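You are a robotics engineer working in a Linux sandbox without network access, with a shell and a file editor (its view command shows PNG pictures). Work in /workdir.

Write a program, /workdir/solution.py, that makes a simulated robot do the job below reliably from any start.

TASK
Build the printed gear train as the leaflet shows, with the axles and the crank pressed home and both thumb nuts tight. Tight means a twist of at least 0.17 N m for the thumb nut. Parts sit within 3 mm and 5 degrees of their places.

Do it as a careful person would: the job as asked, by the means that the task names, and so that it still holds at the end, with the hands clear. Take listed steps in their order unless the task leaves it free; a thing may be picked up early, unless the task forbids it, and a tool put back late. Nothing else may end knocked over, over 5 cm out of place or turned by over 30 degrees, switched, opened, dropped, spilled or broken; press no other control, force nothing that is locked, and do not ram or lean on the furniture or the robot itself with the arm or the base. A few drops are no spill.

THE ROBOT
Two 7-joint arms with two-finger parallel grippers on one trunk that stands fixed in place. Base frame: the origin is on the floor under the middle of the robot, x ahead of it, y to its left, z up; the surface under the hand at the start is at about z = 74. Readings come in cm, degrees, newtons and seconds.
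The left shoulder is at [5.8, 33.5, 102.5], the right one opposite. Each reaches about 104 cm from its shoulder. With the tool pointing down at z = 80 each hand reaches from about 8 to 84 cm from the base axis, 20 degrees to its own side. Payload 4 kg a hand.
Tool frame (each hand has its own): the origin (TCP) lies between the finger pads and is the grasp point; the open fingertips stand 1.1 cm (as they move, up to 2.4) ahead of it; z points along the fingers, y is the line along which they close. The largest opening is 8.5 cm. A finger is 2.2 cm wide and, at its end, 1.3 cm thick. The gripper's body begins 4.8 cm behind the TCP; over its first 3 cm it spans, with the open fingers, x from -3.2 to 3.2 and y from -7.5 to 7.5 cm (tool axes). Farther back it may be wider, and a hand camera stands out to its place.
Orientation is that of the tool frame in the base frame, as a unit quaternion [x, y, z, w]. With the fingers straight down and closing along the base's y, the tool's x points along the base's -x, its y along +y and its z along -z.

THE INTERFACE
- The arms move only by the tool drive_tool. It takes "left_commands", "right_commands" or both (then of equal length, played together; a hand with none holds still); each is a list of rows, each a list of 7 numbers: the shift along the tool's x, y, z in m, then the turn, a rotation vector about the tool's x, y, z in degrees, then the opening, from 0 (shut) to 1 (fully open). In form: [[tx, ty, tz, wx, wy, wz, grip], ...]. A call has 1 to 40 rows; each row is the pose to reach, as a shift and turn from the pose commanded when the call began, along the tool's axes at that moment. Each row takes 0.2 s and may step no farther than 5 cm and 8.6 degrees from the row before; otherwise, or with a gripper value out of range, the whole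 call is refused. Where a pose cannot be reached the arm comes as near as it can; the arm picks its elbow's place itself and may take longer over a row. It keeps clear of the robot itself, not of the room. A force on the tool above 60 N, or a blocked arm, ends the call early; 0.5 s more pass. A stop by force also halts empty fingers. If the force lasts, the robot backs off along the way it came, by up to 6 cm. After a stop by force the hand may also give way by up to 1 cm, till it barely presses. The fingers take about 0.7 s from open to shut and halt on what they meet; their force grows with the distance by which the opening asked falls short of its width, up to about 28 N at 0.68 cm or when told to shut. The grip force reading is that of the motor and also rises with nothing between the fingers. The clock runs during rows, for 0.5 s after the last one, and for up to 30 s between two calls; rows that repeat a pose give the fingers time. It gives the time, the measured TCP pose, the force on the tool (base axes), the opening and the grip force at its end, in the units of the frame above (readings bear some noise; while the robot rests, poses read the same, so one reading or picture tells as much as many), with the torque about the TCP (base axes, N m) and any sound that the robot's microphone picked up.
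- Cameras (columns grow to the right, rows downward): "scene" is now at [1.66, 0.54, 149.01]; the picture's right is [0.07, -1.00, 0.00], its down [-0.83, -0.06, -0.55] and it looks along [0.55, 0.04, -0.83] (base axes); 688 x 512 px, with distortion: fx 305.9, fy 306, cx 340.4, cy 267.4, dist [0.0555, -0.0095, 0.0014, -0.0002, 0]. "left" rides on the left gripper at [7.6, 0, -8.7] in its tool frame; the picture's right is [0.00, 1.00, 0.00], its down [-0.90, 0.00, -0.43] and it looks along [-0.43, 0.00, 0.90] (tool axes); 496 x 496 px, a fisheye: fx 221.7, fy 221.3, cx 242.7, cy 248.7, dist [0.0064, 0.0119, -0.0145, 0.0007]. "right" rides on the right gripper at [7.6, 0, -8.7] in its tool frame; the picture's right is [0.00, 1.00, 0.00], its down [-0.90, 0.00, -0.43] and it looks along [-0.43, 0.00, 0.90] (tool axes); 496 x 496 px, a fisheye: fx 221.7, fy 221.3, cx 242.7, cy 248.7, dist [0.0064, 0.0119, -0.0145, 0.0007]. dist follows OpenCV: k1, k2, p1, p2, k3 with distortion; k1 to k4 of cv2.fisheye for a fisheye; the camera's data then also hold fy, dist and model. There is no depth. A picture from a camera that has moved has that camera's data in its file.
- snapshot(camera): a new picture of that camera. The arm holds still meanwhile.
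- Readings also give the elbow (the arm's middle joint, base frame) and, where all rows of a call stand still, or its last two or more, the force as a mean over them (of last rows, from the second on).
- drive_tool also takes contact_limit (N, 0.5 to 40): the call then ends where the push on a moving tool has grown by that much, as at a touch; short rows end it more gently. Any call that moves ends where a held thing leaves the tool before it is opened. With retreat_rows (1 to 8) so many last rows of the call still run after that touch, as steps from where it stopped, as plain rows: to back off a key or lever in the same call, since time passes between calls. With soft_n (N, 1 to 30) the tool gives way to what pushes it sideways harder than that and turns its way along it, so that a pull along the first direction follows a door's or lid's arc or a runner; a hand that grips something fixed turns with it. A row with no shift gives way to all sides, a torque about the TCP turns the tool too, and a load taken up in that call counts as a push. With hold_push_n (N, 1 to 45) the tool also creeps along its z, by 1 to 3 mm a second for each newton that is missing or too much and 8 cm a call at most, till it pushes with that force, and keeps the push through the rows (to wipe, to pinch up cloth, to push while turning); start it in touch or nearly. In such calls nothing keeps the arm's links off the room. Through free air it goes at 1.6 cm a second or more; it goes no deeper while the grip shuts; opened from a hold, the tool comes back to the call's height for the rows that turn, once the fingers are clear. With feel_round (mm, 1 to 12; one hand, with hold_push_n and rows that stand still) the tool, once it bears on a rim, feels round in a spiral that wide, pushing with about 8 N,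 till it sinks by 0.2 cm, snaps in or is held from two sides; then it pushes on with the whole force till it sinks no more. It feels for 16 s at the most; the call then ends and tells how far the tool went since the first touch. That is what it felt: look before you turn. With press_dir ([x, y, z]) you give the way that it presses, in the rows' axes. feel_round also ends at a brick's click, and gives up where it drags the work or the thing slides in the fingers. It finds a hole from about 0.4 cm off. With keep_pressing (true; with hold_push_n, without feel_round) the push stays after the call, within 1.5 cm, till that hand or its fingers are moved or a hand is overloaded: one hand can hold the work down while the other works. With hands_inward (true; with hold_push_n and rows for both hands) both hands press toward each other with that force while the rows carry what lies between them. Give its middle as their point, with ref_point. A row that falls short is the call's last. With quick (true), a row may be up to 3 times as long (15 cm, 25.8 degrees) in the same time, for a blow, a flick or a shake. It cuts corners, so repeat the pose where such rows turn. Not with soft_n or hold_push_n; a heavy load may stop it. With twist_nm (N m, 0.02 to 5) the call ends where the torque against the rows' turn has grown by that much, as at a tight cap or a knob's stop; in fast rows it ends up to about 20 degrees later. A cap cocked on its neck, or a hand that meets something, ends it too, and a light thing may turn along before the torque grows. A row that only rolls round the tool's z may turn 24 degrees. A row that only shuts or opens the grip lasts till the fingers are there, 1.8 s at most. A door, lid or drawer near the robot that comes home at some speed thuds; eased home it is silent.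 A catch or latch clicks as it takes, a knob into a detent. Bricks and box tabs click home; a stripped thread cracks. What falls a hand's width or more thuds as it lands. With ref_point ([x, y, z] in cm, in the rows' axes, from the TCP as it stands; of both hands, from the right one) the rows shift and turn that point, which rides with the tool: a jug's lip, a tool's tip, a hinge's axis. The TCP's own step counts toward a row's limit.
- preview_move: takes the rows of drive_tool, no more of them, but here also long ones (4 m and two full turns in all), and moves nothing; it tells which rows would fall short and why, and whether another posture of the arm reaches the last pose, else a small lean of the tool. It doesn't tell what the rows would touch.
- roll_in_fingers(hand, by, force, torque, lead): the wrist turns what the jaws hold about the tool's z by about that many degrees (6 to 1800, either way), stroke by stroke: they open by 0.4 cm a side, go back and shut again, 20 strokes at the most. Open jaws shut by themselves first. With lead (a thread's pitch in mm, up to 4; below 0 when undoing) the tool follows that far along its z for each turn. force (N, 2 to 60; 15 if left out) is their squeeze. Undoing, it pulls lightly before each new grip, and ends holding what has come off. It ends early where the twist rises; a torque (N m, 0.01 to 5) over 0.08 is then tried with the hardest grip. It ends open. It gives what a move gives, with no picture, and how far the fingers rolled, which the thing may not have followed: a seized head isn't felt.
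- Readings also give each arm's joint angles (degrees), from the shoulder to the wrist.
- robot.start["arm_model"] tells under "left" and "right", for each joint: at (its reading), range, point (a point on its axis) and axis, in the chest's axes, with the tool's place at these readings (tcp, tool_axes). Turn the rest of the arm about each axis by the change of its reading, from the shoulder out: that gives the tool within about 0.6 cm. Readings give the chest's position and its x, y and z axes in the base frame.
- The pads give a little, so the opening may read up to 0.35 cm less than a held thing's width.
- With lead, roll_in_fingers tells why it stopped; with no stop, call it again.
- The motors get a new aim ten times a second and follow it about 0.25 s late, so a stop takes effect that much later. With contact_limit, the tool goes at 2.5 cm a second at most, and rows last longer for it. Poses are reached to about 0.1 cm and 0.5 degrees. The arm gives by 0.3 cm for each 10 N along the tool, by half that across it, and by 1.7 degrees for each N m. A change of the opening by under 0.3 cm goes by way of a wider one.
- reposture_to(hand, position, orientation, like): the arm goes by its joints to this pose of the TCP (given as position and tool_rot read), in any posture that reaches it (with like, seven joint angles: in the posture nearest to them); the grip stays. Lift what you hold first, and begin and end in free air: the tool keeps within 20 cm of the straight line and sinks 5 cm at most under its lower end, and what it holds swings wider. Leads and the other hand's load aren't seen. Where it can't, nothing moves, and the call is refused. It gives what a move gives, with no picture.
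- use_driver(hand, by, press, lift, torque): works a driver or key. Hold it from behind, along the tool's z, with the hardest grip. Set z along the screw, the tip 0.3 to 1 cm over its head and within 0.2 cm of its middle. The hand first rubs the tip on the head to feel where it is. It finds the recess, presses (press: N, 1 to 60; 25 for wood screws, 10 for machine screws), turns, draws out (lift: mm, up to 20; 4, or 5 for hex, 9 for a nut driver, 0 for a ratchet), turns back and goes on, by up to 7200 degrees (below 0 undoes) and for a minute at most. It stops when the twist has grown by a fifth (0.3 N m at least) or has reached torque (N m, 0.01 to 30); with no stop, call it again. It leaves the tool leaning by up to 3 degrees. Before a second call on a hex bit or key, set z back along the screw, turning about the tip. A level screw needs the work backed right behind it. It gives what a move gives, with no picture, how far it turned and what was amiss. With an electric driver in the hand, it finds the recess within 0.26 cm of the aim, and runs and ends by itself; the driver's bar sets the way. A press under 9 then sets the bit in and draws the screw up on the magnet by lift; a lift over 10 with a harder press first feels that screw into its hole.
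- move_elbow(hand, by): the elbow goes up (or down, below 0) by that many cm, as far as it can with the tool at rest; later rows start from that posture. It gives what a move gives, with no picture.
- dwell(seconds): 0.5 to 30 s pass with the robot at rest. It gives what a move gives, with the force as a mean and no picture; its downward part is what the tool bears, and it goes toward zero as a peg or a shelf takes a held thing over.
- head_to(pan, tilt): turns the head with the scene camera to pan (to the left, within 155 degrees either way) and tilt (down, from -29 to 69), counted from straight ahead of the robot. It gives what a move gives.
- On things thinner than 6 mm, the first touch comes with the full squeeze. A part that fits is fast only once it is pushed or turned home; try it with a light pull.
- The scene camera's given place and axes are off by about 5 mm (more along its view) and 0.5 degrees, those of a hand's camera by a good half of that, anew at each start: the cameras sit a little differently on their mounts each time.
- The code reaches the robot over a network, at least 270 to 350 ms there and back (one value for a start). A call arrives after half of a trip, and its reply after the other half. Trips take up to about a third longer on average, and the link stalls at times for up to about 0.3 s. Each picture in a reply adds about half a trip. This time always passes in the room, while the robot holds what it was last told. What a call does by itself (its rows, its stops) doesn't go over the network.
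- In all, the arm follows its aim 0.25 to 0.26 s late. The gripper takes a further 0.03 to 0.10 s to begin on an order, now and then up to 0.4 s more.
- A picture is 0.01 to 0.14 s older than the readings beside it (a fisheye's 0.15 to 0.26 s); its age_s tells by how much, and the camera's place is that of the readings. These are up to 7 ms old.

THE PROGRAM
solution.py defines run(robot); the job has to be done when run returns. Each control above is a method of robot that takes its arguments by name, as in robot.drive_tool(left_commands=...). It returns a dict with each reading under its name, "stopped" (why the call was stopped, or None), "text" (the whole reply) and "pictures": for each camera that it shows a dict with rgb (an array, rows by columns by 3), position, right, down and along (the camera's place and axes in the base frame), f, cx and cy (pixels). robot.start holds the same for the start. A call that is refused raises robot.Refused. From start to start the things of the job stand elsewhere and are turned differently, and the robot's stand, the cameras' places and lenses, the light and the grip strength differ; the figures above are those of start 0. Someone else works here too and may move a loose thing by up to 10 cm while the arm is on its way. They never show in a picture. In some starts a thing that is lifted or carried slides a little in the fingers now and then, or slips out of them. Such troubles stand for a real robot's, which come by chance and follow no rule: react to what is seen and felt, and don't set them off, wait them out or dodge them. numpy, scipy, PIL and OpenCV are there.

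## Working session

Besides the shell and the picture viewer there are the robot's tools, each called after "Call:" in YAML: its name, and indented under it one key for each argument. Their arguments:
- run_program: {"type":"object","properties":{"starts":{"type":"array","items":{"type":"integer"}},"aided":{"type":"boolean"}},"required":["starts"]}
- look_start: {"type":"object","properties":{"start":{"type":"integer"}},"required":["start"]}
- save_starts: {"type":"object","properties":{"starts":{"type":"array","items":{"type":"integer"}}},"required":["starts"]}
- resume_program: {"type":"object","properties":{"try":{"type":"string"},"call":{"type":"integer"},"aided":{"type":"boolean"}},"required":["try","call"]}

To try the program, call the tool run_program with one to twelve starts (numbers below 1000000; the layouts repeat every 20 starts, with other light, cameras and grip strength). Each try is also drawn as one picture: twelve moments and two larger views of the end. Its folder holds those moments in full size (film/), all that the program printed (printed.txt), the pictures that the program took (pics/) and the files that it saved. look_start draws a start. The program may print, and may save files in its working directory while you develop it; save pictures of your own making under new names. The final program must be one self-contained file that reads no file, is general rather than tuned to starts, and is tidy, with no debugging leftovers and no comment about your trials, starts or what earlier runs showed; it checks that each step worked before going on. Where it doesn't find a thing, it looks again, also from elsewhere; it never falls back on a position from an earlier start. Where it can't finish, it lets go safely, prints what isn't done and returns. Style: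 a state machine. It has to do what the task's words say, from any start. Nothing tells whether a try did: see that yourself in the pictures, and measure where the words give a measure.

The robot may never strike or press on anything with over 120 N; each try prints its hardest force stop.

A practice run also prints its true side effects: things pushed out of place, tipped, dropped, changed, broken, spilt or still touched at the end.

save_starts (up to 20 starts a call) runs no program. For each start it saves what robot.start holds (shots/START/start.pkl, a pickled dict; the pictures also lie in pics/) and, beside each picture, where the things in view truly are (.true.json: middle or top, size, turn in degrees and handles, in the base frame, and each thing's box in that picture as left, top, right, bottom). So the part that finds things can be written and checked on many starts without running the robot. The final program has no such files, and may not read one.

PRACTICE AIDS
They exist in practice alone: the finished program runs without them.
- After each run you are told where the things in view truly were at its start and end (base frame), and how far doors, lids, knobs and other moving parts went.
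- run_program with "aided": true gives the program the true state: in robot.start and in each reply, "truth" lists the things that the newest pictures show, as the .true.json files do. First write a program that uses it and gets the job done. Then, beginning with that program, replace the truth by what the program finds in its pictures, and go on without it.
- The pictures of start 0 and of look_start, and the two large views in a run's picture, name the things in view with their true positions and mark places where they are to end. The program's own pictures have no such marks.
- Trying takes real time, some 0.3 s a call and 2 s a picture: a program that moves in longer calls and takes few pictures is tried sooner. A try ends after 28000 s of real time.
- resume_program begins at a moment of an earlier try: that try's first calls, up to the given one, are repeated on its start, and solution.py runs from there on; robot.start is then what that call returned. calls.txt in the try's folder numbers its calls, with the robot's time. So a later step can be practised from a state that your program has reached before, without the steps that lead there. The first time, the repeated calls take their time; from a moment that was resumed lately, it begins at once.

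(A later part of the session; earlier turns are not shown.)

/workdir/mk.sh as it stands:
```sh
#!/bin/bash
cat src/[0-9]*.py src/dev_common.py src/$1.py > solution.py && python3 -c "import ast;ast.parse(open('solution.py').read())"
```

```bash
cd /workdir && cat src/50_hand.py src/60_plan.py
```

```text
class Hand:
    """One arm. Rows are relative to the commanded pose, so that pose is tracked here as aim and turn."""

    FULL_OPENING = 8.6
    UPPER_ARM, FOREARM, WRIST_TO_TCP = 42.1, 31.4, 31.0
    PARKED_JOINTS = [-50.0, 26.0, -47.0, 95.0, 20.0, 68.0, 133.0]

    def __init__(self, robot, name):
        self.robot, self.name, self.reply = robot, name, robot.start
        self.side = 1 if name == "left" else -1
        self.shoulder = np.add(robot.start["chest position"], robot.start["arm_model"][name]["point"][1])
        self.parking = Pose((46, self.side * 46, 98), facing(self.side * 45))
        self.aim, self.turn, self.opening = self.position, self.rotation, self.width
        self.mount, self.bias = np.zeros(6), np.zeros(3)
        self.holding = self.tugged = False
        self.beyond_reach = []

    def reading(self, key):
        return np.array(self.reply[f"{self.name}_{key}"], float)

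    position = property(lambda self: self.reading("position"))
    rotation = property(lambda self: Rot.from_quat(self.reading("tool_rot")))
    pose = property(lambda self: Pose(self.position, self.rotation))
    commanded = property(lambda self: Pose(self.aim, self.turn))
    force = property(lambda self: self.reading("contact_force"))
    moment = property(lambda self: self.reading("moment"))
    snapped = property(lambda self: "snap" in self.reply["text"])
    flipped = property(lambda self: self.reading("joint angles")[5] < 0)
    width = property(lambda self: float(self.reading("gripper_width")))

    def look(self):
        return View(self.robot.snapshot(camera=self.name)["pictures"][self.name], self)

    def split(self, rotation):
        """An orientation as its lean and its yaw, the yaw counted the way that the wrist can roll."""
        lean = swing(-UP, rotation.apply(UP))
        yaw = bearing((lean.inv() * rotation).apply([-1, 0, 0]))
        return lean.as_rotvec(), self.side * ((self.side * yaw + 35) % 360 - 35)

    def strain(self, pose):
        """0 for an easy pose, more near the arm's limits, infinite beyond them."""
        wrist = pose.p - self.WRIST_TO_TCP * pose.axis
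        span = wrist - self.shoulder
        length, across = np.linalg.norm(span), max(-self.side * pose.p[1], -self.side * wrist[1])
        if not 26.8 < length < 72.4 or across > 24:
            return np.inf
        if any(np.linalg.norm(pose.p - other.p) < 3 and (pose.r * other.r.inv()).magnitude() < 0.2 for other in self.beyond_reach):
            return np.inf
        upward = UP - span * span[2] / length ** 2
        bend = np.arccos((length ** 2 + self.FOREARM ** 2 - self.UPPER_ARM ** 2) / (2 * length * self.FOREARM))
        forearm = span / length * np.cos(bend) - upward / np.linalg.norm(upward) * np.sin(bend)
        roll = self.side * (self.split(pose.r)[1] - 0.6 * bearing(span))
        if forearm @ pose.axis < np.cos(np.radians(111)) or not -5 < roll < 290:
            return np.inf
        return max(0, length - 66) / 3 + max(0, 31 - length) / 2 + max(0, across) / 15 + abs(roll - 100) / 100

    def steps(self, start, goal, pace):
        """Poses along a straight line, each within a row's limits of the one before."""
        (lean0, yaw0), (lean1, yaw1) = self.split(start.r), self.split(goal.r)
        degrees = abs(yaw1 - yaw0) + np.degrees(np.linalg.norm(lean1 - lean0))
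        count = int(max(1, np.ceil(np.linalg.norm(goal.p - start.p) / pace - 1e-6), np.ceil(degrees / 8.2)))
        return [Pose(start.p + (goal.p - start.p) * t,
                     Rot.from_rotvec(lean0 + (lean1 - lean0) * t) * facing(yaw0 + (yaw1 - yaw0) * t))
                for t in np.arange(1, count + 1) / count]

    def play(self, poses, **options):
        """Drives through the poses, in as many calls as it takes. Returns why it stopped, or None."""
        while poses:
            rows, back = [], self.turn.inv()
            for pose in poses[:40]:
                turn = (back * pose.r).as_rotvec(degrees=True)
                if np.linalg.norm(turn) > 170:
                    break
                rows.append([*(back.apply(pose.p - self.aim) / 100), *turn, min(1.0, self.opening / self.FULL_OPENING)])
            goal, poses = poses[len(rows) - 1], poses[len(rows):]
            self.reply = self.robot.drive_tool(**{f"{self.name}_commands": rows}, **options)
            stopped, short = self.reply["stopped"], "out of reach" in self.reply["text"]
            if stopped or short or "hold_push_n" in options:
                self.adopt()
            else:
                self.track(goal)
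            self.tugged |= self.force[2] < -4 or "heard: pop" in self.reply["text"]
            if self.holding and self.width < 0.3:
                self.holding = False
                raise Slipped(f"a part slipped out of the {self.name} hand")
            if stopped:
                return stopped
            if short and (np.linalg.norm(goal.p - self.aim) > 0.5 or (goal.r * self.turn.inv()).magnitude() > 0.04):
                self.beyond_reach.append((poses or [goal])[-1])
                raise OutOfReach(f"the {self.name} hand cannot reach its goal")
            if short and poses:
                poses = self.steps(self.commanded, poses[0], 4.5) + poses[1:]
        return None

    def adopt(self):
        """After a stop the commanded pose is where the tool is, and deeper by what the arm gives."""
        self.aim, self.turn = self.position - 0.05 * max(0.0, self.force[2]) * UP, self.rotation

    def track(self, goal):
        """In free air a part of the difference between the goal and the reading is put down to drift."""
        self.aim, self.turn = goal.p, goal.r
        if np.linalg.norm(self.force) < 2.5:
            self.aim = self.aim + 0.45 * (self.position - self.aim)
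            self.turn = Rot.from_rotvec(0.4 * (self.rotation * self.turn.inv()).as_rotvec()) * self.turn

    def follow(self, legs, **options):
        """Goes through (pose, cm a row) legs."""
        poses = [self.commanded]
        for goal, pace in legs:
            poses += self.steps(poses[-1], goal, pace)
        return self.play(poses[1:], **options)

    def travel(self, legs):
        """Like follow, through free air."""
        stopped = self.follow(legs)
        if stopped:
            raise Trouble(f"the {self.name} hand was stopped on its way: {stopped}")

    def shift(self, by, pace=1.0, **options):
        return self.follow([(Pose(self.aim + by, self.turn), pace)], **options)

    def stay(self, rows=2, **options):
        return self.play([self.commanded] * rows, **options)

    def settle(self, goal, within=0.1):
        """Corrects the last fraction of a millimetre."""
        for _ in range(3):
            if np.linalg.norm((self.position - goal.p) * [1, 1, 0.4]) < within and (goal.r * self.rotation.inv()).magnitude() < 0.007:
                return
            self.follow([(goal, 1.0)])

    def set_opening(self, opening):
        self.opening, self.holding = opening, False
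        self.stay()

    def roll(self, by, torque):
        """Screws on what is between the fingers and turns the open fingers back. Returns why it ended early, or None."""
        before, wrist = self.commanded, self.reading("joint angles")[-1]
        self.reply = self.robot.roll_in_fingers(hand=self.name, by=by, torque=torque, lead=1.0)
        stopped, rough = self.reply["stopped"], self.side * (self.reading("joint angles")[-1] - wrist)
        self.opening, self.holding = max(self.width, 3.5), False
        self.adopt()
        back = rough + wrap(before.yaw - self.commanded.yaw - rough)
        self.play([Pose(self.aim, spin(turn) * self.turn) for turn in np.linspace(0, back, int(abs(back) / 20) + 2)])
        return stopped

    def take_posture(self):
        """Brings the arm to its parking pose in its usual posture."""
        self.reply = self.robot.reposture_to(hand=self.name, position=list(self.parking.p),
                                             orientation=list(self.parking.r.as_quat()), like=self.PARKED_JOINTS)
        self.adopt()


TRAVEL = TABLE + 12.0
GAP, NARROW_GAP = 1.4, 0.7
DETOUR = 8.0


@lru_cache(maxsize=None)
def gripper_points(width):
    return np.vstack([box(low, high, np.ceil(np.abs(np.subtract(high, low)) / spacing).astype(int) + 1)
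                      for (low, high), spacing in zip(gripper_boxes(width), [0.7, 1.2, 1.5] * 2 + [2.0] * 3)])


def pitch_of(up):
    """How far the tool leans toward its camera's side from a direction given in its own axes."""
    return float(np.degrees(np.arctan2(-up[0], -up[2])))


class Grasp:
    """A way to take a part: with which hand and hold, where the tool goes, and how the part then sits in it.

    Set down with the tool at the pitch `release`, the part ends upright if `rights` and else as it lay."""

    def __init__(self, hand, part, hold, pose, tool):
        self.hand, self.hold, self.tool = hand, hold, tool
        self.held = tool.inverse() * pose
        self.pitch = pitch_of(self.held.axis)
        self.release = float(np.clip(self.pitch, -75, 45))
        self.tilt_left = abs(self.pitch - self.release)
        self.rights = self.tilt_left < (72 if part.kind == "gear" else 1) and abs(self.held.axis[1]) < 0.5
        if not self.rights:
            self.release = pitch_of(tool.r.inv().apply(UP))
        self.direct, self.cost = False, 0.0


class Planner:
    """Chooses grasps, places and ways for one part by the arms' reach and by what stands in the way."""

    def __init__(self, bench, hands, part):
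        self.bench, self.hands, self.part = bench, hands, part
        self.known, heights = bench.heights([part], False), bench.heights([part])
        self.near, self.wide = (cv2.dilate(heights, disc(size)) for size in (3, 9))

    def overlap(self, heights, points):
        """How deep the points lie in the things on the table; below 0 where they are clear of them."""
        return float((TABLE + heights[self.bench.grid.index(points)] - points[:, 2]).max())

    def crowding(self, tool, opening):
        """0 where the gripper has room, about 1 where it is close to something, far more where it hits."""
        points = tool(gripper_points(round(opening, 1))) - 0.05 * UP
        hit, close, near = (np.clip(self.overlap(heights, points), 0, 3) for heights in (self.known, self.near, self.wide))
        return 40 * min(hit, 0.3) + 8 * close + near

    def way(self, hand, goal, held=None):
        """Legs to the goal: up, across and down. A part is carried slowly and no higher than need be."""
        pace, body = 2.0 if held else 4.5, gripper_points(round(max(hand.opening, hand.width), 1))
        start = Pose(at(hand.aim, 0), hand.turn)
        poses = [start] + hand.steps(start, Pose(at(goal.p, 0), goal.r), pace)
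        need = np.array([self.overlap(self.wide, pose(body)) + 1.2 for pose in poses])
        if held:
            need = np.maximum(need, [self.overlap(self.wide, (pose * held)(self.part.points)) + self.part.leeway for pose in poses])
        need = np.clip(maximum_filter1d(need, 3), TABLE if held else TRAVEL, TABLE + 28)
        need[[0, -1]] = np.maximum(need[[0, -1]], [hand.aim[2], goal.p[2]])
        levels = np.minimum(np.maximum.accumulate(need), np.maximum.accumulate(need[::-1])[::-1])
        legs = [(Pose(at(pose.p, level), pose.r), pace) for pose, level in zip(poses, levels)]
        rise, descent = [(legs[0][0], 2.0), legs[0]], [legs[-1], (goal, 2.0)]
        return rise * bool(levels[0] > hand.aim[2] + 0.3) + legs[1:] + descent[int(levels[-1] < goal.p[2] + 0.3):]

    def opening_for(self, tool, hold):
        """How crowded the gripper is at this pose, and how wide to open it: less where there is little room."""
        usual = self.crowding(tool, hold.width + GAP), hold.width + GAP
        return min(usual, (3 + self.crowding(tool, hold.width + NARROW_GAP), hold.width + NARROW_GAP)) if usual[0] > 3 else usual

    def effort(self, hand, tool, hold):
        """The cost of going down to this pose."""
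        strain = max(hand.strain(tool), hand.strain(Pose(at(tool.p, max(TRAVEL, tool.p[2])), tool.r)))
        return strain if np.isinf(strain) else strain + self.opening_for(tool, hold)[0]

    def tool_on(self, pose, hold, rotation):
        """Where the tool, turned this way, holds the part without touching what that lies on."""
        pitch, tip, reach = pitch_of(rotation.inv().apply(pose.axis)), tip_length(hold.width), (hold.width + GAP) / 2 + 1.3
        if self.part.kind == "gear" and abs(pitch) > 45:
            pad, height = [0, 0, tip - 0.7], 0.4
        else:
            corner, depth = 0.75 * np.clip(pitch / 20, -1, 1), 0.6 * np.clip(abs(pitch) / 25 - 2, 0, 1)
            pad, height = [corner, 0, tip - depth], hold.height + (1.1 - abs(corner)) * abs(np.sin(np.radians(pitch)))
        tool = Pose(pose([hold.x, 0, height]) - rotation.apply(pad), rotation)
        tips = tool(box((-1.1, -reach, tip), (1.1, reach, tip), (2, 6, 1)))
        floor = np.minimum(TABLE + self.known[self.bench.grid.index(tips)], max(TABLE, pose(self.part.points)[:, 2].min()))
        return Pose(tool.p + UP * max(0.0, (floor + 0.14 - tips[:, 2]).max()), rotation)

    def orientations(self, pose):
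        """Tool orientations whose fingers close square to the part's axis."""
        if pose.tilt < 30 or self.part.kind == "bridge":
            return [pose.r * facing(yaw, pitch) for yaw in range(0, 360, 15) for pitch in (0, -15, 15, -30)]
        yaws = np.arange(0, 360, 30 if pose.tilt > 172 else 180) + bearing(pose.axis)
        return [facing(yaw, pitch) for yaw in yaws for pitch in (0, 16, 28, 40, 47, -20, -46, -65)]

    def crosswise(self, pose):
        """Holds across the part, each with the part's pose and the tool's. Some parts may count either end as their foot."""
        part, ends = self.part, [pose]
        if part.reversible and pose.tilt > 45:
            ends.append(pose * Pose(2 * part.middle, OVER))
        for end, hold in product(ends, part.holds[-1:] if part.kind == "gear" and pose.tilt > 45 else part.holds):
            for rotation in self.orientations(end):
                if abs((end.r.inv() * rotation).apply([0, 1, 0])[0]) <= np.sin(np.radians(hold.slack)) + 1e-6:
                    yield hold, end, self.tool_on(end, hold, rotation)

    def lengthwise(self, pose):
        """Holds by its two ends, for a part that lies along a wall."""
        part, level = self.part, at(pose.axis, 0)
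        hold, depth = Hold(part.height, 0.0, for_fitting=False), min(0.6, part.points[0, 0] - 0.14)
        for turn, yaw, aside in product((90, -90), (0, 6, -6, 12, -12), (0, 0.4, -0.4, 0.8, -0.8)):
            if part.reversible and pose.tilt > 65 and abs(yaw) / 12 + abs(aside) / 0.8 < 1.6:
                rotation = swing(level, pose.axis) * facing(bearing(level) + turn + yaw)
                yield hold, pose, Pose(pose(part.middle) - rotation.apply([aside, 0, tip_length(hold.width) - depth]), rotation)

    def grasps(self, pose):
        for (hold, end, tool), hand in product(chain(self.crosswise(pose), self.lengthwise(pose)), self.hands):
            effort = self.effort(hand, tool, hold)
            if np.isfinite(effort):
                grasp = Grasp(hand, self.part, hold, end, tool)
                grasp.cost = effort + abs(hold.x) / 2 + (not hold.for_fitting) + (180 - tool.tilt) / 20 + abs(grasp.release) / 30
                grasp.cost += grasp.tilt_left / 40 if grasp.rights else DETOUR
                yield grasp

    def over_seat(self, hand, held):
        """The cost and the tool's pose with the held part on its seat, the fingers closing across the base."""
        part, seat, options = self.part, self.bench.base * self.part.seat, []
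        square = spin(-held.inverse().yaw if part.round else 0)
        for turn in (0, 180, 20, -20, 160, 200) if part.round else (0,):
            tool = seat * Pose((0, 0, 0), spin(turn) * square) * held.inverse()
            above = Pose(tool.p + UP * (TABLE + STUD_TOP + part.leeway - seat.p[2]), tool.r)
            options.append((max(hand.strain(tool), hand.strain(above)) + 2 * (turn % 180 > 0), tool))
        return min(options, key=lambda option: option[0])

    def best_grasp(self, pose, tried=()):
        """The best grasp, where possible one from which the part can go straight to its seat."""
        grasps, best = list(self.grasps(pose)), None
        for grasp in grasps:
            grasp.cost += 3 * sum(grasp.hand is old.hand and grasp.hold == old.hold
                                  and (grasp.tool.r * old.tool.r.inv()).magnitude() < 0.4 for old in tried)
        for grasp in sorted(grasps, key=lambda grasp: grasp.cost):
            if best and grasp.cost > best.cost:
                break
            square = self.part.kind == "bridge" or grasp.hold.for_fitting and pose.tilt < 4 and abs(grasp.pitch) < 1
            fitting = self.over_seat(grasp.hand, grasp.held)[0] if square else np.inf
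            grasp.direct = bool(np.isfinite(fitting))
            grasp.cost += fitting if grasp.direct else DETOUR
            best = grasp if best is None or grasp.cost < best.cost else best
        return best

    def rest_for(self, grasp, held):
        """A free place where the held part can be set down so that it can be taken again in a better way."""
        bench, part, grid, hand = self.bench, self.part, self.bench.grid, grasp.hand
        free = bench.bare & (self.near == 0)
        room = cv2.distanceTransform(free.astype(np.uint8), cv2.DIST_L2, 3)[::7, ::7] * grid.cell
        places, seat = grid.xy[::7, ::7], bench.base(part.seat.p)
        cost = (np.linalg.norm(places - hand.aim[:2], axis=-1) + np.linalg.norm(places - seat[:2], axis=-1)) / 30
        cost += 0.5 * (7 - np.minimum(room - 0.5 * min(part.radius, 3), 7))
        usable = (room > 3) & (np.abs(places[..., 0] - bench.base.p[0] - 8) < 20)
        best = (np.inf, None)
        for xy, price in sorted(zip(places[usable], cost[usable]), key=lambda option: option[1])[:60]:
            if price + 3 + DETOUR * (not grasp.rights) > best[0]:
                break
            poses = [part.resting(xy, facing(yaw, grasp.release) * held.r) for yaw in range(0, 360, 30)]
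            efforts = [self.effort(hand, pose * held.inverse(), grasp.hold)
                       + 20 * (self.overlap(self.wide, pose(part.points)) > 0.1) for pose in poses]
            for effort, pose in sorted(zip(efforts, poses), key=lambda option: option[0])[:1 if part.round and grasp.rights else 5]:
                after = part.resting(xy, spin(pose.yaw)) if grasp.rights else pose
                again = self.best_grasp(after) if effort < 6 else None
                if again:
                    best = min(best, (price + effort + again.cost, pose), key=lambda option: option[0])
        if best[1] is None:
            raise Trouble(f"there is no free place for the {part.name}")
        return best[1]
```

```bash
cd /workdir && sed -n 1,270p src/70_job.py
```

```text
NUT_TORQUE, TIGHT = 0.25, 0.17
PATIENCE = 14


class Job:
    """The state machine. Each state is a method that returns the next state."""

    def __init__(self, robot):
        self.robot, self.bench = robot, Bench()
        self.hands = [Hand(robot, "left"), Hand(robot, "right")]
        self.hand, self.calibrated = self.hands[0], False
        self.part = self.grasp = self.held = self.trouble = None
        self.tried, self.setbacks, self.surveys = [], 0, 0

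    def run(self):
        state = self.prepare
        while state:
            try:
                state = state()
            except (Trouble, self.robot.Refused) as trouble:
                state = self.note(trouble)

    def note(self, trouble):
        print(f"Setback: {trouble}.")
        self.trouble, self.setbacks = trouble, self.setbacks + 1
        return self.recover if self.setbacks <= PATIENCE else self.give_up

    # Moving and looking

    def planner(self):
        return Planner(self.bench, self.hands, self.part)

    def go(self, goal):
        if self.hand.flipped and not self.hand.holding:
            self.unwind()
        self.hand.travel(self.planner().way(self.hand, goal, self.held if self.hand.holding else None))

    def rise(self, level=TRAVEL):
        if self.hand.aim[2] < level - 0.3:
            self.hand.shift(UP * (level - self.hand.aim[2]), 1.5)

    def unwind(self):
        """Brings the arm back to its usual posture, well above the table."""
        if self.hand.flipped:
            self.hand.beyond_reach.clear()
        with suppress(OutOfReach):
            self.rise(TRAVEL + 11)
        self.hand.take_posture()

    def park(self, hand):
        self.hand = hand
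        if np.linalg.norm(hand.aim - hand.parking.p) > 2:
            with suppress(OutOfReach):
                self.go(hand.parking)
            if np.abs(hand.reading("joint angles") - hand.PARKED_JOINTS).max() > 20:
                self.unwind()

    def use(self, hand):
        self.park(self.hands[1 - self.hands.index(hand)])
        self.hand = hand

    def look_from(self, poses):
        """A picture from the first of the poses that the hand can get to, in a list; empty if there is none."""
        hand, planner = self.hand, self.planner()
        for pose in poses:
            if hand.strain(pose) + 9 * planner.crowding(pose, hand.opening) < 9:
                try:
                    self.go(pose)
                except OutOfReach:
                    hand.adopt()
                return [hand.look()]
        return []

    def look_down_on(self, point, beyond=0.0):
        """A picture from as nearly over the point as the hand can get, or from a little short of it."""
        rotation = self.grasp.tool.r
        upright = facing(self.hand.split(rotation)[1])
        poses = [Pose(at(point - share * r.apply(CAMERA_IN_TOOL + [beyond, 0, 0]), TRAVEL + lift), r)
                 for lift in (0, 5) for share in (1, 0.7, 0.4, 0) for r in (upright, rotation)]
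        views = self.look_from(poses)
        if not views:
            raise Absent(f"the {self.part.name} cannot be looked at")
        return views

    def look_around(self, point):
        """Slanting pictures of a point from as many sides as the hand can get to."""
        hand, views = self.hand, []
        yaws = hand.side * np.arange(10, 290, 90)
        hand.opening = hand.FULL_OPENING
        for yaw in yaws if hand.side * hand.split(hand.turn)[1] < 145 else yaws[::-1]:
            rotations = [facing(yaw, pitch) for pitch in (15, 0, -15)]
            views += self.look_from(Pose(at(point + r.apply([2, 0, -7]), TRAVEL + lift), r) for lift in (0, 3) for r in rotations)
        return views

    def look_with_both(self, poses_of):
        views = []
        for hand in sorted(self.hands, key=lambda hand: hand is not self.hand):
            self.use(hand)
            hand.opening = hand.FULL_OPENING
            for pose in poses_of(hand):
                views += self.look_from([pose])
        return views

    def plan(self):
        planner = self.planner()
        self.grasp = planner.best_grasp(self.part.pose, self.tried)
        if self.grasp is None:
            raise Absent(f"no hand reaches the {self.part.name}")
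        self.use(self.grasp.hand)
        self.hand.opening = planner.opening_for(self.grasp.tool, self.grasp.hold)[1]

    def hover(self):
        """Holds the open fingers just over the part."""
        tool, part = self.grasp.tool, self.part
        clearance = part.pose(part.points)[:, 2].max() + 1.2 - tool(gripper_points(round(self.hand.opening, 1)))[:, 2].min()
        pose = Pose(tool.p + UP * clearance, tool.r)
        if np.linalg.norm(pose.p - self.hand.aim) > 0.5 or (pose.r * self.hand.turn.inv()).magnitude() > 0.05:
            self.go(pose)
        return pose

    def close_on(self, tool):
        """Lowers the open fingers to this pose and grips the part."""
        hand, width = self.hand, self.grasp.hold.width
        stopped = hand.follow([(Pose(tool.p + 0.5 * UP, tool.r), 0.5), (tool, 0.2)], contact_limit=4)
        if stopped and hand.position[2] > tool.p[2] + 0.3:
            raise Lost(f"the fingers met something beside the {self.part.name}")
        hand.set_opening(max(0.0, width - 0.9))
        if abs(hand.width - width) > 0.35:
            raise Lost(f"the fingers did not close on the {self.part.name}")
        hand.opening, hand.holding, self.part.handled = 0.0, True, True

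    def lift_clear(self):
        """Lifts the held part a little, or off the post that it is on, without tugging. Returns whether it came."""
        hand, points = self.hand, self.hand.pose(self.held(self.part.points))
        planner = self.planner()
        level = hand.aim[2] + np.clip(planner.overlap(planner.near, points) + 0.4, 1.3, 6.5)
        for _ in range(3):
            if not hand.shift(UP * (level - hand.aim[2]), 0.4, contact_limit=6):
                return True
        return False

    def let_go(self):
        self.hand.set_opening(self.grasp.hold.width + 1.1)
        self.rise(TRAVEL + 2.5 * (self.part.kind == "crank"))

    def raised(self, by, turn=0.0, aside=(0, 0)):
        """The tool's pose with the part so far above its seat, turned about its axis and shifted aside."""
        seat = self.bench.base * self.part.seat
        return seat * Pose(at(aside, by), spin(turn)) * seat.inverse() * self.goal

    def gap(self):
        """How far the held part still is from its seat."""
        return float(self.hand.position[2] - self.goal.p[2])

    def mouth(self):
        """How far the part is from its seat when it meets its post."""
        return self.part.entry - self.part.seat.p[2]

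    def stir(self, top, bottom, radius, turn=0.0):
        """Lowers the part a little in a widening spiral, so that posts find their holes."""
        share, angle = np.arange(1, 41) / 40, np.arange(40) * np.pi / 4
        width = np.minimum(np.minimum(1.0, 1.15 * share), 8 * (1 - share))
        self.hand.play([self.raised(top + (bottom - top) * t, turn * w * np.sin(0.37 * a), radius * w * np.array([np.cos(a), np.sin(a)]))
                        for t, a, w in zip(share, angle, width)])

    # Finding and taking

    def prepare(self):
        for hand in self.hands:
            hand.take_posture()
        return self.survey

    def survey(self):
        """Looks over the whole table and finds the base, the rack and the parts that are still loose."""
        bench, part, aside = self.bench, self.part, (0, 5, -5)[self.surveys % 3]
        self.surveys += 1

        def row(hand, x):
            return [Pose((x, hand.side * (y - aside), 96), facing(hand.side * 20, 8)) for y in (35, 12)]

        def round_base(hand):
            turns = [(hand.side * yaw, pitch) for yaw, pitch in ((20, 22), (20, 0), (110, 0), (200, 0), (200, -22))]
            return [Pose(at(bench.base.p + facing(yaw).apply([0.3 * pitch, 0, 0]) - facing(yaw, pitch).apply(CAMERA_IN_TOOL), 89),
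                         facing(yaw, pitch)) for yaw, pitch in (turns[1::2] if self.calibrated else turns)]

        views = []
        if part and part.handled:
            part.trail = [part.pose(part.middle)] + part.trail[-3:] if part.pose else part.trail[1:] + part.trail[:1]
            views += self.look_around(part.trail[0])
        views += self.look_with_both(lambda hand: row(hand, 45))
        guess = bench.find_base(views)
        bench.base = bench.base or guess
        views += self.look_with_both(lambda hand: row(hand, min(bench.base.p[0] + 21, 68)) + round_base(hand))
        if not self.calibrated:
            base, agreeing = calibrate(self.hands, views, bench.BASE_RIM, bench.base)
            bench.base, self.calibrated = Pose(at(base.p, TABLE), base.r), agreeing > 0.75
            if not self.calibrated:
                bench.base = None
                raise Lost("the pictures of the base do not agree")
        bench.follow_base(views, [guess])
        bench.find_loose(views)
        return self.choose

    def choose(self):
        """Takes the next step of the leaflet."""
        part = next((part for part in self.bench.parts if not part.fitted), None)
        if part is None:
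            return self.finish
        if part is not self.part:
            self.part, self.tried, self.setbacks = part, [], 0
        if part.entered:
            return self.resume
        if part.pose is None:
            raise Lost(f"the {part.name} is nowhere to be seen")
        return self.find

    def find(self):
        """Looks at the part from close by to learn exactly how it stands."""
        part = self.part
        self.plan()
        if part.kind == "bridge":
            return self.find_bridge
        if part.kind == "axle":
            return self.find_axle if part.pose.tilt < 4 else self.find_fallen_axle
        standing = part.pose.tilt < 4 and abs(part.pose.p[2] - TABLE) < 0.1
        return self.find_standing if standing and not self.tried else self.inspect

    def find_axle(self):
        part = self.part
        top = part.pose(2 * part.middle)
        tops = axle_tops(self.look_down_on(top, 1.5), top, 1.5)
        if not tops:
            part.handled = True
            raise Lost(f"{part.name} does not stand where it was")
        part.pose = Pose(tops[0][0] - 2 * part.middle)
        return self.pick

    def find_fallen_axle(self):
        part = self.part
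        point = part.pose(part.middle)
        found = self.bench.stray_axles(part, self.look_down_on(point) + self.look_around(point), point, 4.5)
        pose, score = max(found, key=lambda match: match[1], default=(None, 0.0))
        if score < 0.52:
            raise Absent(f"{part.name} does not lie where it was taken to be")
        part.pose = pose
        return self.find if pose.tilt < 4 else self.pick

    def find_bridge(self):
        part = self.part
        views = self.look_down_on(part.pose([4, 0, 0])) + self.look_down_on(part.pose([AXLE_X[0], 0, 0]))
        part.pose = self.bench.measure_bridge(views + (self.look_around(part.pose.p) if part.handled else []), part.pose)
        return self.pick

    def find_standing(self):
        bench, part = self.bench, self.part
        views = self.look_down_on(part.pose(part.middle))
        pose, overlap = bench.match(part, views, part.pose(part.middle))
        if overlap < 0.45:
            raise Absent(f"the {part.name} is not where it was")
        part.pose = pose
        if overlap < 0.75 or pose.tilt > 4:
            return self.inspect
        self.plan()
        self.hover()
        views.append(self.hand.look())
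        sliding = [X, Y] if part.round else [X, Y, YAW]
        free, overlaps = fit_outline(views, part, pose, sliding + [Z], reach=0.3)
        if overlaps[1] < 0.3:
```

```bash
cd /workdir && sed -n 271,520p src/70_job.py
```

```text
            self.tried.append(self.grasp)
            raise Lost(f"the {part.name} has moved")
        if min(overlaps) < 0.75 or abs(free.p[2] - TABLE) > 0.25:
            return self.inspect
        part.pose = fit_outline(views, part, pose, sliding, reach=0.2)[0]
        return self.pick

    def inspect(self):
        """Looks from all sides at a part that may lie, lean, or sit on its post."""
        bench, part = self.bench, self.part
        point = part.pose(part.middle)
        pose, overlap = bench.examine(part, self.look_down_on(point) + self.look_around(point), point)
        offset = pose(part.middle) - (bench.base * part.seat)(part.middle)
        on_post = np.linalg.norm(offset[:2]) < 0.45 and min(pose.tilt, 180 - pose.tilt * part.reversible) < 15
        if overlap < (0.45 if on_post else 0.62 if part.handled and np.linalg.norm(offset) < 18 else 0.72):
            raise Absent(f"the {part.name} is not where it was taken to be")
        part.pose, driven = pose, part.kind in ("nut", "crank")
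        part.fitted = on_post and abs(offset[2]) < (0.8 if part.kind == "spacer" else 0.42) and (part.felt_home or not driven)
        part.entered = on_post and driven and not part.fitted and offset[2] < self.mouth() - 0.3
        return self.choose if part.entered or part.fitted else self.pick

    def pick(self):
        self.plan()
        hand, part, grasp = self.hand, self.part, self.grasp
        self.tried.append(grasp)
        part.trail, part.felt_home = [part.pose(part.middle), (self.bench.base * part.seat)(part.middle)], False
        hand.settle(self.hover(), 0.13)
        self.close_on(grasp.tool)
        self.held = hand.pose.inverse() * grasp.tool * grasp.held
        self.held = Pose(self.held.p * [1, 0, 1] + grasp.held.p * [0, 1, 0], grasp.held.r)
        if not self.lift_clear():
            hand.holding = False
            raise Lost(f"the {part.name} does not come free")
        return self.offer if grasp.direct else self.set_down

    def set_down(self):
        """Stands the part on a free place, from where it can be taken in a better way."""
        hand, part = self.hand, self.part
        pose = self.planner().rest_for(self.grasp, self.held)
        tool = pose * self.held.inverse()
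        self.go(Pose(tool.p + part.leeway * UP, tool.r))
        hand.follow([(Pose(tool.p - 0.8 * UP, tool.r), 0.1)], contact_limit=2)
        place = hand.pose(self.held(part.middle))
        part.pose = part.resting(place, spin(pose.yaw) if self.grasp.rights else pose.r)
        self.tried = [self.grasp] * (self.grasp.tilt_left > 1)
        self.let_go()
        return self.survey if self.grasp.direct else self.find

    # Fitting

    def offer(self):
        """Carries the part to the base, measures both once more, and holds it just over its place."""
        bench, hand, part = self.bench, self.hand, self.part
        self.goal = self.planner().over_seat(hand, self.held)[1]
        self.go(self.raised(self.mouth() + part.leeway))
        if abs(hand.width - self.grasp.hold.width) > 0.35:
            raise Slid(f"the {part.name} has turned in the fingers")
        view = hand.look()
        self.held = bench.in_hand(part, view, self.held)
        bench.follow_base([view.without([(view.tool * self.held)(solid) for solid in part.solids])])
        self.goal = self.planner().over_seat(hand, self.held)[1]
        if hand.follow([(self.raised(self.mouth() + 0.5), 0.22)], contact_limit=4) and self.gap() > self.mouth() + 0.55:
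            raise Slid(f"the {part.name} has slid down in the fingers")
        hand.settle(self.raised(self.mouth() + 0.5))
        return self.lay_bridge if part.kind == "bridge" else self.enter

    def enter(self):
        """Lowers the part onto its post or into its hole, feeling for the way if it lands on the rim."""
        hand, part, mouth = self.hand, self.part, self.mouth()
        hand.follow([(self.raised(0.3 if part.kind == "nut" else mouth - 0.45), 0.1)], contact_limit=2.5)
        if part.pressed or self.gap() > mouth - 0.33:
            hand.stay(4, hold_push_n=17 if part.pressed else 3 if part.kind == "gear" else 5, feel_round=4)
        if self.gap() > mouth - 0.33 and not hand.snapped:
            raise Trouble(f"the {part.name} does not go in")
        part.entered = part.pressed or part.kind == "nut"
        if part.pressed:
            return self.check if hand.snapped and abs(self.gap()) < 0.3 else self.press
        return self.screw if part.kind == "nut" else self.lower

    def lower(self):
        """Slides the part down its post. A gear that lands on teeth is lifted and turned a little."""
        hand, gear, turn = self.hand, self.part.kind == "gear", 0.0
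        above = 1.15 if gear else 0.5
        for _ in range(3):
            if self.gap() > above + 0.1 and hand.follow([(self.raised(above), 0.35)], contact_limit=5):
                self.stir(self.gap() - 0.05, self.gap() - 0.2, 0.14)
        for next_turn in (9.0, 4.5, -4.5, 6.7, 2.2, -2.2, -6.7, 0.0):
            if self.gap() > 0.12:
                legs = [(self.raised(level, turn), pace) for level, pace in ((0.6, 0.07), (-0.2, 0.13)) if level < self.gap()]
                hand.follow(legs, contact_limit=2.8)
            if not gear or not 0.35 < self.gap() < 1.25:
                break
            hand.follow([(self.raised(1.2, turn), 0.1)], contact_limit=4.5)
            if self.gap() < 1.0:
                break
            hand.follow([(self.raised(1.2, next_turn), 0.3)])
            turn = next_turn
        return self.check

    def lay_bridge(self):
        """Works the bridge over the studs and the pinion, and then over the axles."""
        hand, mouth = self.hand, self.mouth()
        hand.follow([(self.raised(mouth - 0.4), 0.05)], contact_limit=2)
        level = min(self.gap(), mouth + 0.15)
        for attempt in range(4):
            self.stir(level - 0.1 - 0.05 * attempt, level - 0.3 - 0.05 * attempt, 0.2 + 0.06 * attempt, 0.3 * attempt)
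            hand.follow([(self.raised(level - 0.5), 0.05)])
            hand.stay(3)
            if np.linalg.norm(hand.moment[:2]) < 0.12 and hand.force[2] < 1.5:
                break
        for attempt in range(6):
            hand.follow([(self.raised(-0.2), 0.08)], contact_limit=3)
            if self.gap() < 0.42:
                return self.check
            level, push = self.gap(), 0.08 * (attempt % 3)
            self.stir(level - 0.1 - push, level - 0.3 - push, 0.22 + 0.02 * attempt)
            if self.gap() > level - 0.3:
                hand.follow([(self.raised(level + 0.3), 0.1)])
        raise Trouble("the bridge does not go down over the axles")

    def resume(self):
        """Goes back to a part that is on its place but not home yet."""
        part = self.part
        part.pose = self.bench.base * part.seat
        self.plan()
        self.goal = self.grasp.tool
        self.hover()
        if part.kind != "nut":
            return self.press
        part.entered = False
        self.close_on(self.raised(0.2))
        part.entered = True
        return self.screw

    def press(self):
        """Presses a part that has entered home with the closed fingertips."""
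        hand, part = self.hand, self.part
        top = self.bench.base(part.seat.p + UP * part.painted[0][:, 2].max()) + UP * tip_length(0)
        self.let_go()
        hand.set_opening(0)
        hand.follow([(Pose(top + 1.8 * UP, hand.turn), 0.6)], contact_limit=4)
        hand.follow([(Pose(top - 0.3 * UP, hand.turn), 0.15)], contact_limit=3)
        hand.stay(8, hold_push_n=30)
        short = hand.position[2] - top[2]
        self.rise(TRAVEL + 2.5)
        if abs(short) > 0.25:
            part.entered = short > 0 and self.setbacks % 3 < 2
            raise Trouble(f"the {part.name} does not go home")
        return self.check

    def screw(self):
        """Runs the thumb nut down its stud till it bears."""
        hand = self.hand
        for _ in range(8):
            if not hand.holding:
                hand.follow([(self.raised(0.2), 0.2)], contact_limit=4)
            stopped = hand.roll(720, NUT_TORQUE)
            if stopped and "torque" in stopped:
                return self.tighten
            if stopped:
                break
        self.part.entered = False
        raise Misplaced(f"the {self.part.name} does not run down")

    def tighten(self):
        """Turns the nut on with the hardest grip and measures the twist that it bears."""
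        hand, twists = self.hand, []
        for _ in range(3):
            hand.follow([(self.raised(0.1), 0.2)], contact_limit=4)
            hand.set_opening(0)
            for _ in range(9):
                hand.play([Pose(hand.aim, spin(-turn) * hand.turn) for turn in np.linspace(1.75, 7.0, 4)])
                twists.append(hand.moment[2])
                if len(twists) > 5 and sorted(twists)[-3] > TIGHT and np.mean(twists[-6:]) > 0.6 * TIGHT:
                    self.twists = twists
                    return self.check
            hand.set_opening(3.5)
        raise Trouble(f"the {self.part.name} does not come tight")

    def check(self):
        """Lets go and looks whether the part sits on its seat."""
        bench, hand, part = self.bench, self.hand, self.part
        self.let_go()
        part.pose, part.felt_home = bench.base * part.seat, part.entered
        if part.kind == "nut":
            hand.follow([(Pose(hand.aim, self.goal.r), 1.0)])
        if part.kind != "axle":
            view = hand.look()
            with suppress(Lost):
                bench.follow_base([view.without([part.pose(solid) for solid in part.solids])])
            if not bench.is_seated(part, view):
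                raise Misplaced(f"the {part.name} is not on its seat")
        part.entered, part.fitted = False, True
        for axle in bench.of_kind("axle")[1:]:
            if hand.tugged and axle is not part and axle.seat.p[0] == part.seat.p[0] and part.entry == AXLE_TOP:
                axle.fitted, axle.entered = False, True
        hand.tugged = False
        return self.choose

    # Setbacks and the end

    def recover(self):
        """Draws the hand back and decides where to go on."""
        hand, part, trouble = self.hand, self.part, self.trouble
        if hand.holding:
            self.lift_clear()
            if hand.flipped and isinstance(trouble, OutOfReach):
                self.unwind()
            retry = self.grasp.direct and self.setbacks % 3 and not isinstance(trouble, (Slid, Lost))
            return self.offer if retry else self.set_down
        if isinstance(trouble, Absent) or type(trouble) is Lost and part and part.kind == "axle" and part.pose:
            self.bench.dismissed.append((part.kind, part.pose(part.middle)))
        if isinstance(trouble, Slipped):
            part.pose, part.entered = part.resting(hand.position, part.pose.r), False
        else:
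            hand.set_opening(max(hand.width, self.grasp.hold.width if self.grasp else 0) + 1.1)
        self.rise()
        return self.inspect if isinstance(trouble, Misplaced) and part.kind != "bridge" else self.survey

    def leave_here(self):
        self.hand.shift(UP * (TABLE - self.hand.aim[2]), 0.3, contact_limit=2)
        self.let_go()

    def clear_hands(self):
        for hand in sorted(self.hands, key=lambda hand: hand is not self.hand):
            with suppress(Trouble, self.robot.Refused):
                self.park(hand)

    def give_up(self):
        """Puts down what is held, clears the hands and tells what is left to do."""
        for step in (self.set_down, self.leave_here):
            if self.hand.holding:
                with suppress(Trouble, self.robot.Refused):
                    step()
        self.clear_hands()
        print("Not done:", ", ".join(part.name for part in self.bench.parts if not part.fitted))

    def finish(self):
        self.clear_hands()
        print("The gear train is built.")


def run(robot):
    Job(robot).run()
```

```bash
cd /workdir && ./mk.sh dev_run && cp -r src bak/src_022 && python3 -c "import solution"
```

```text
(no output)
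```

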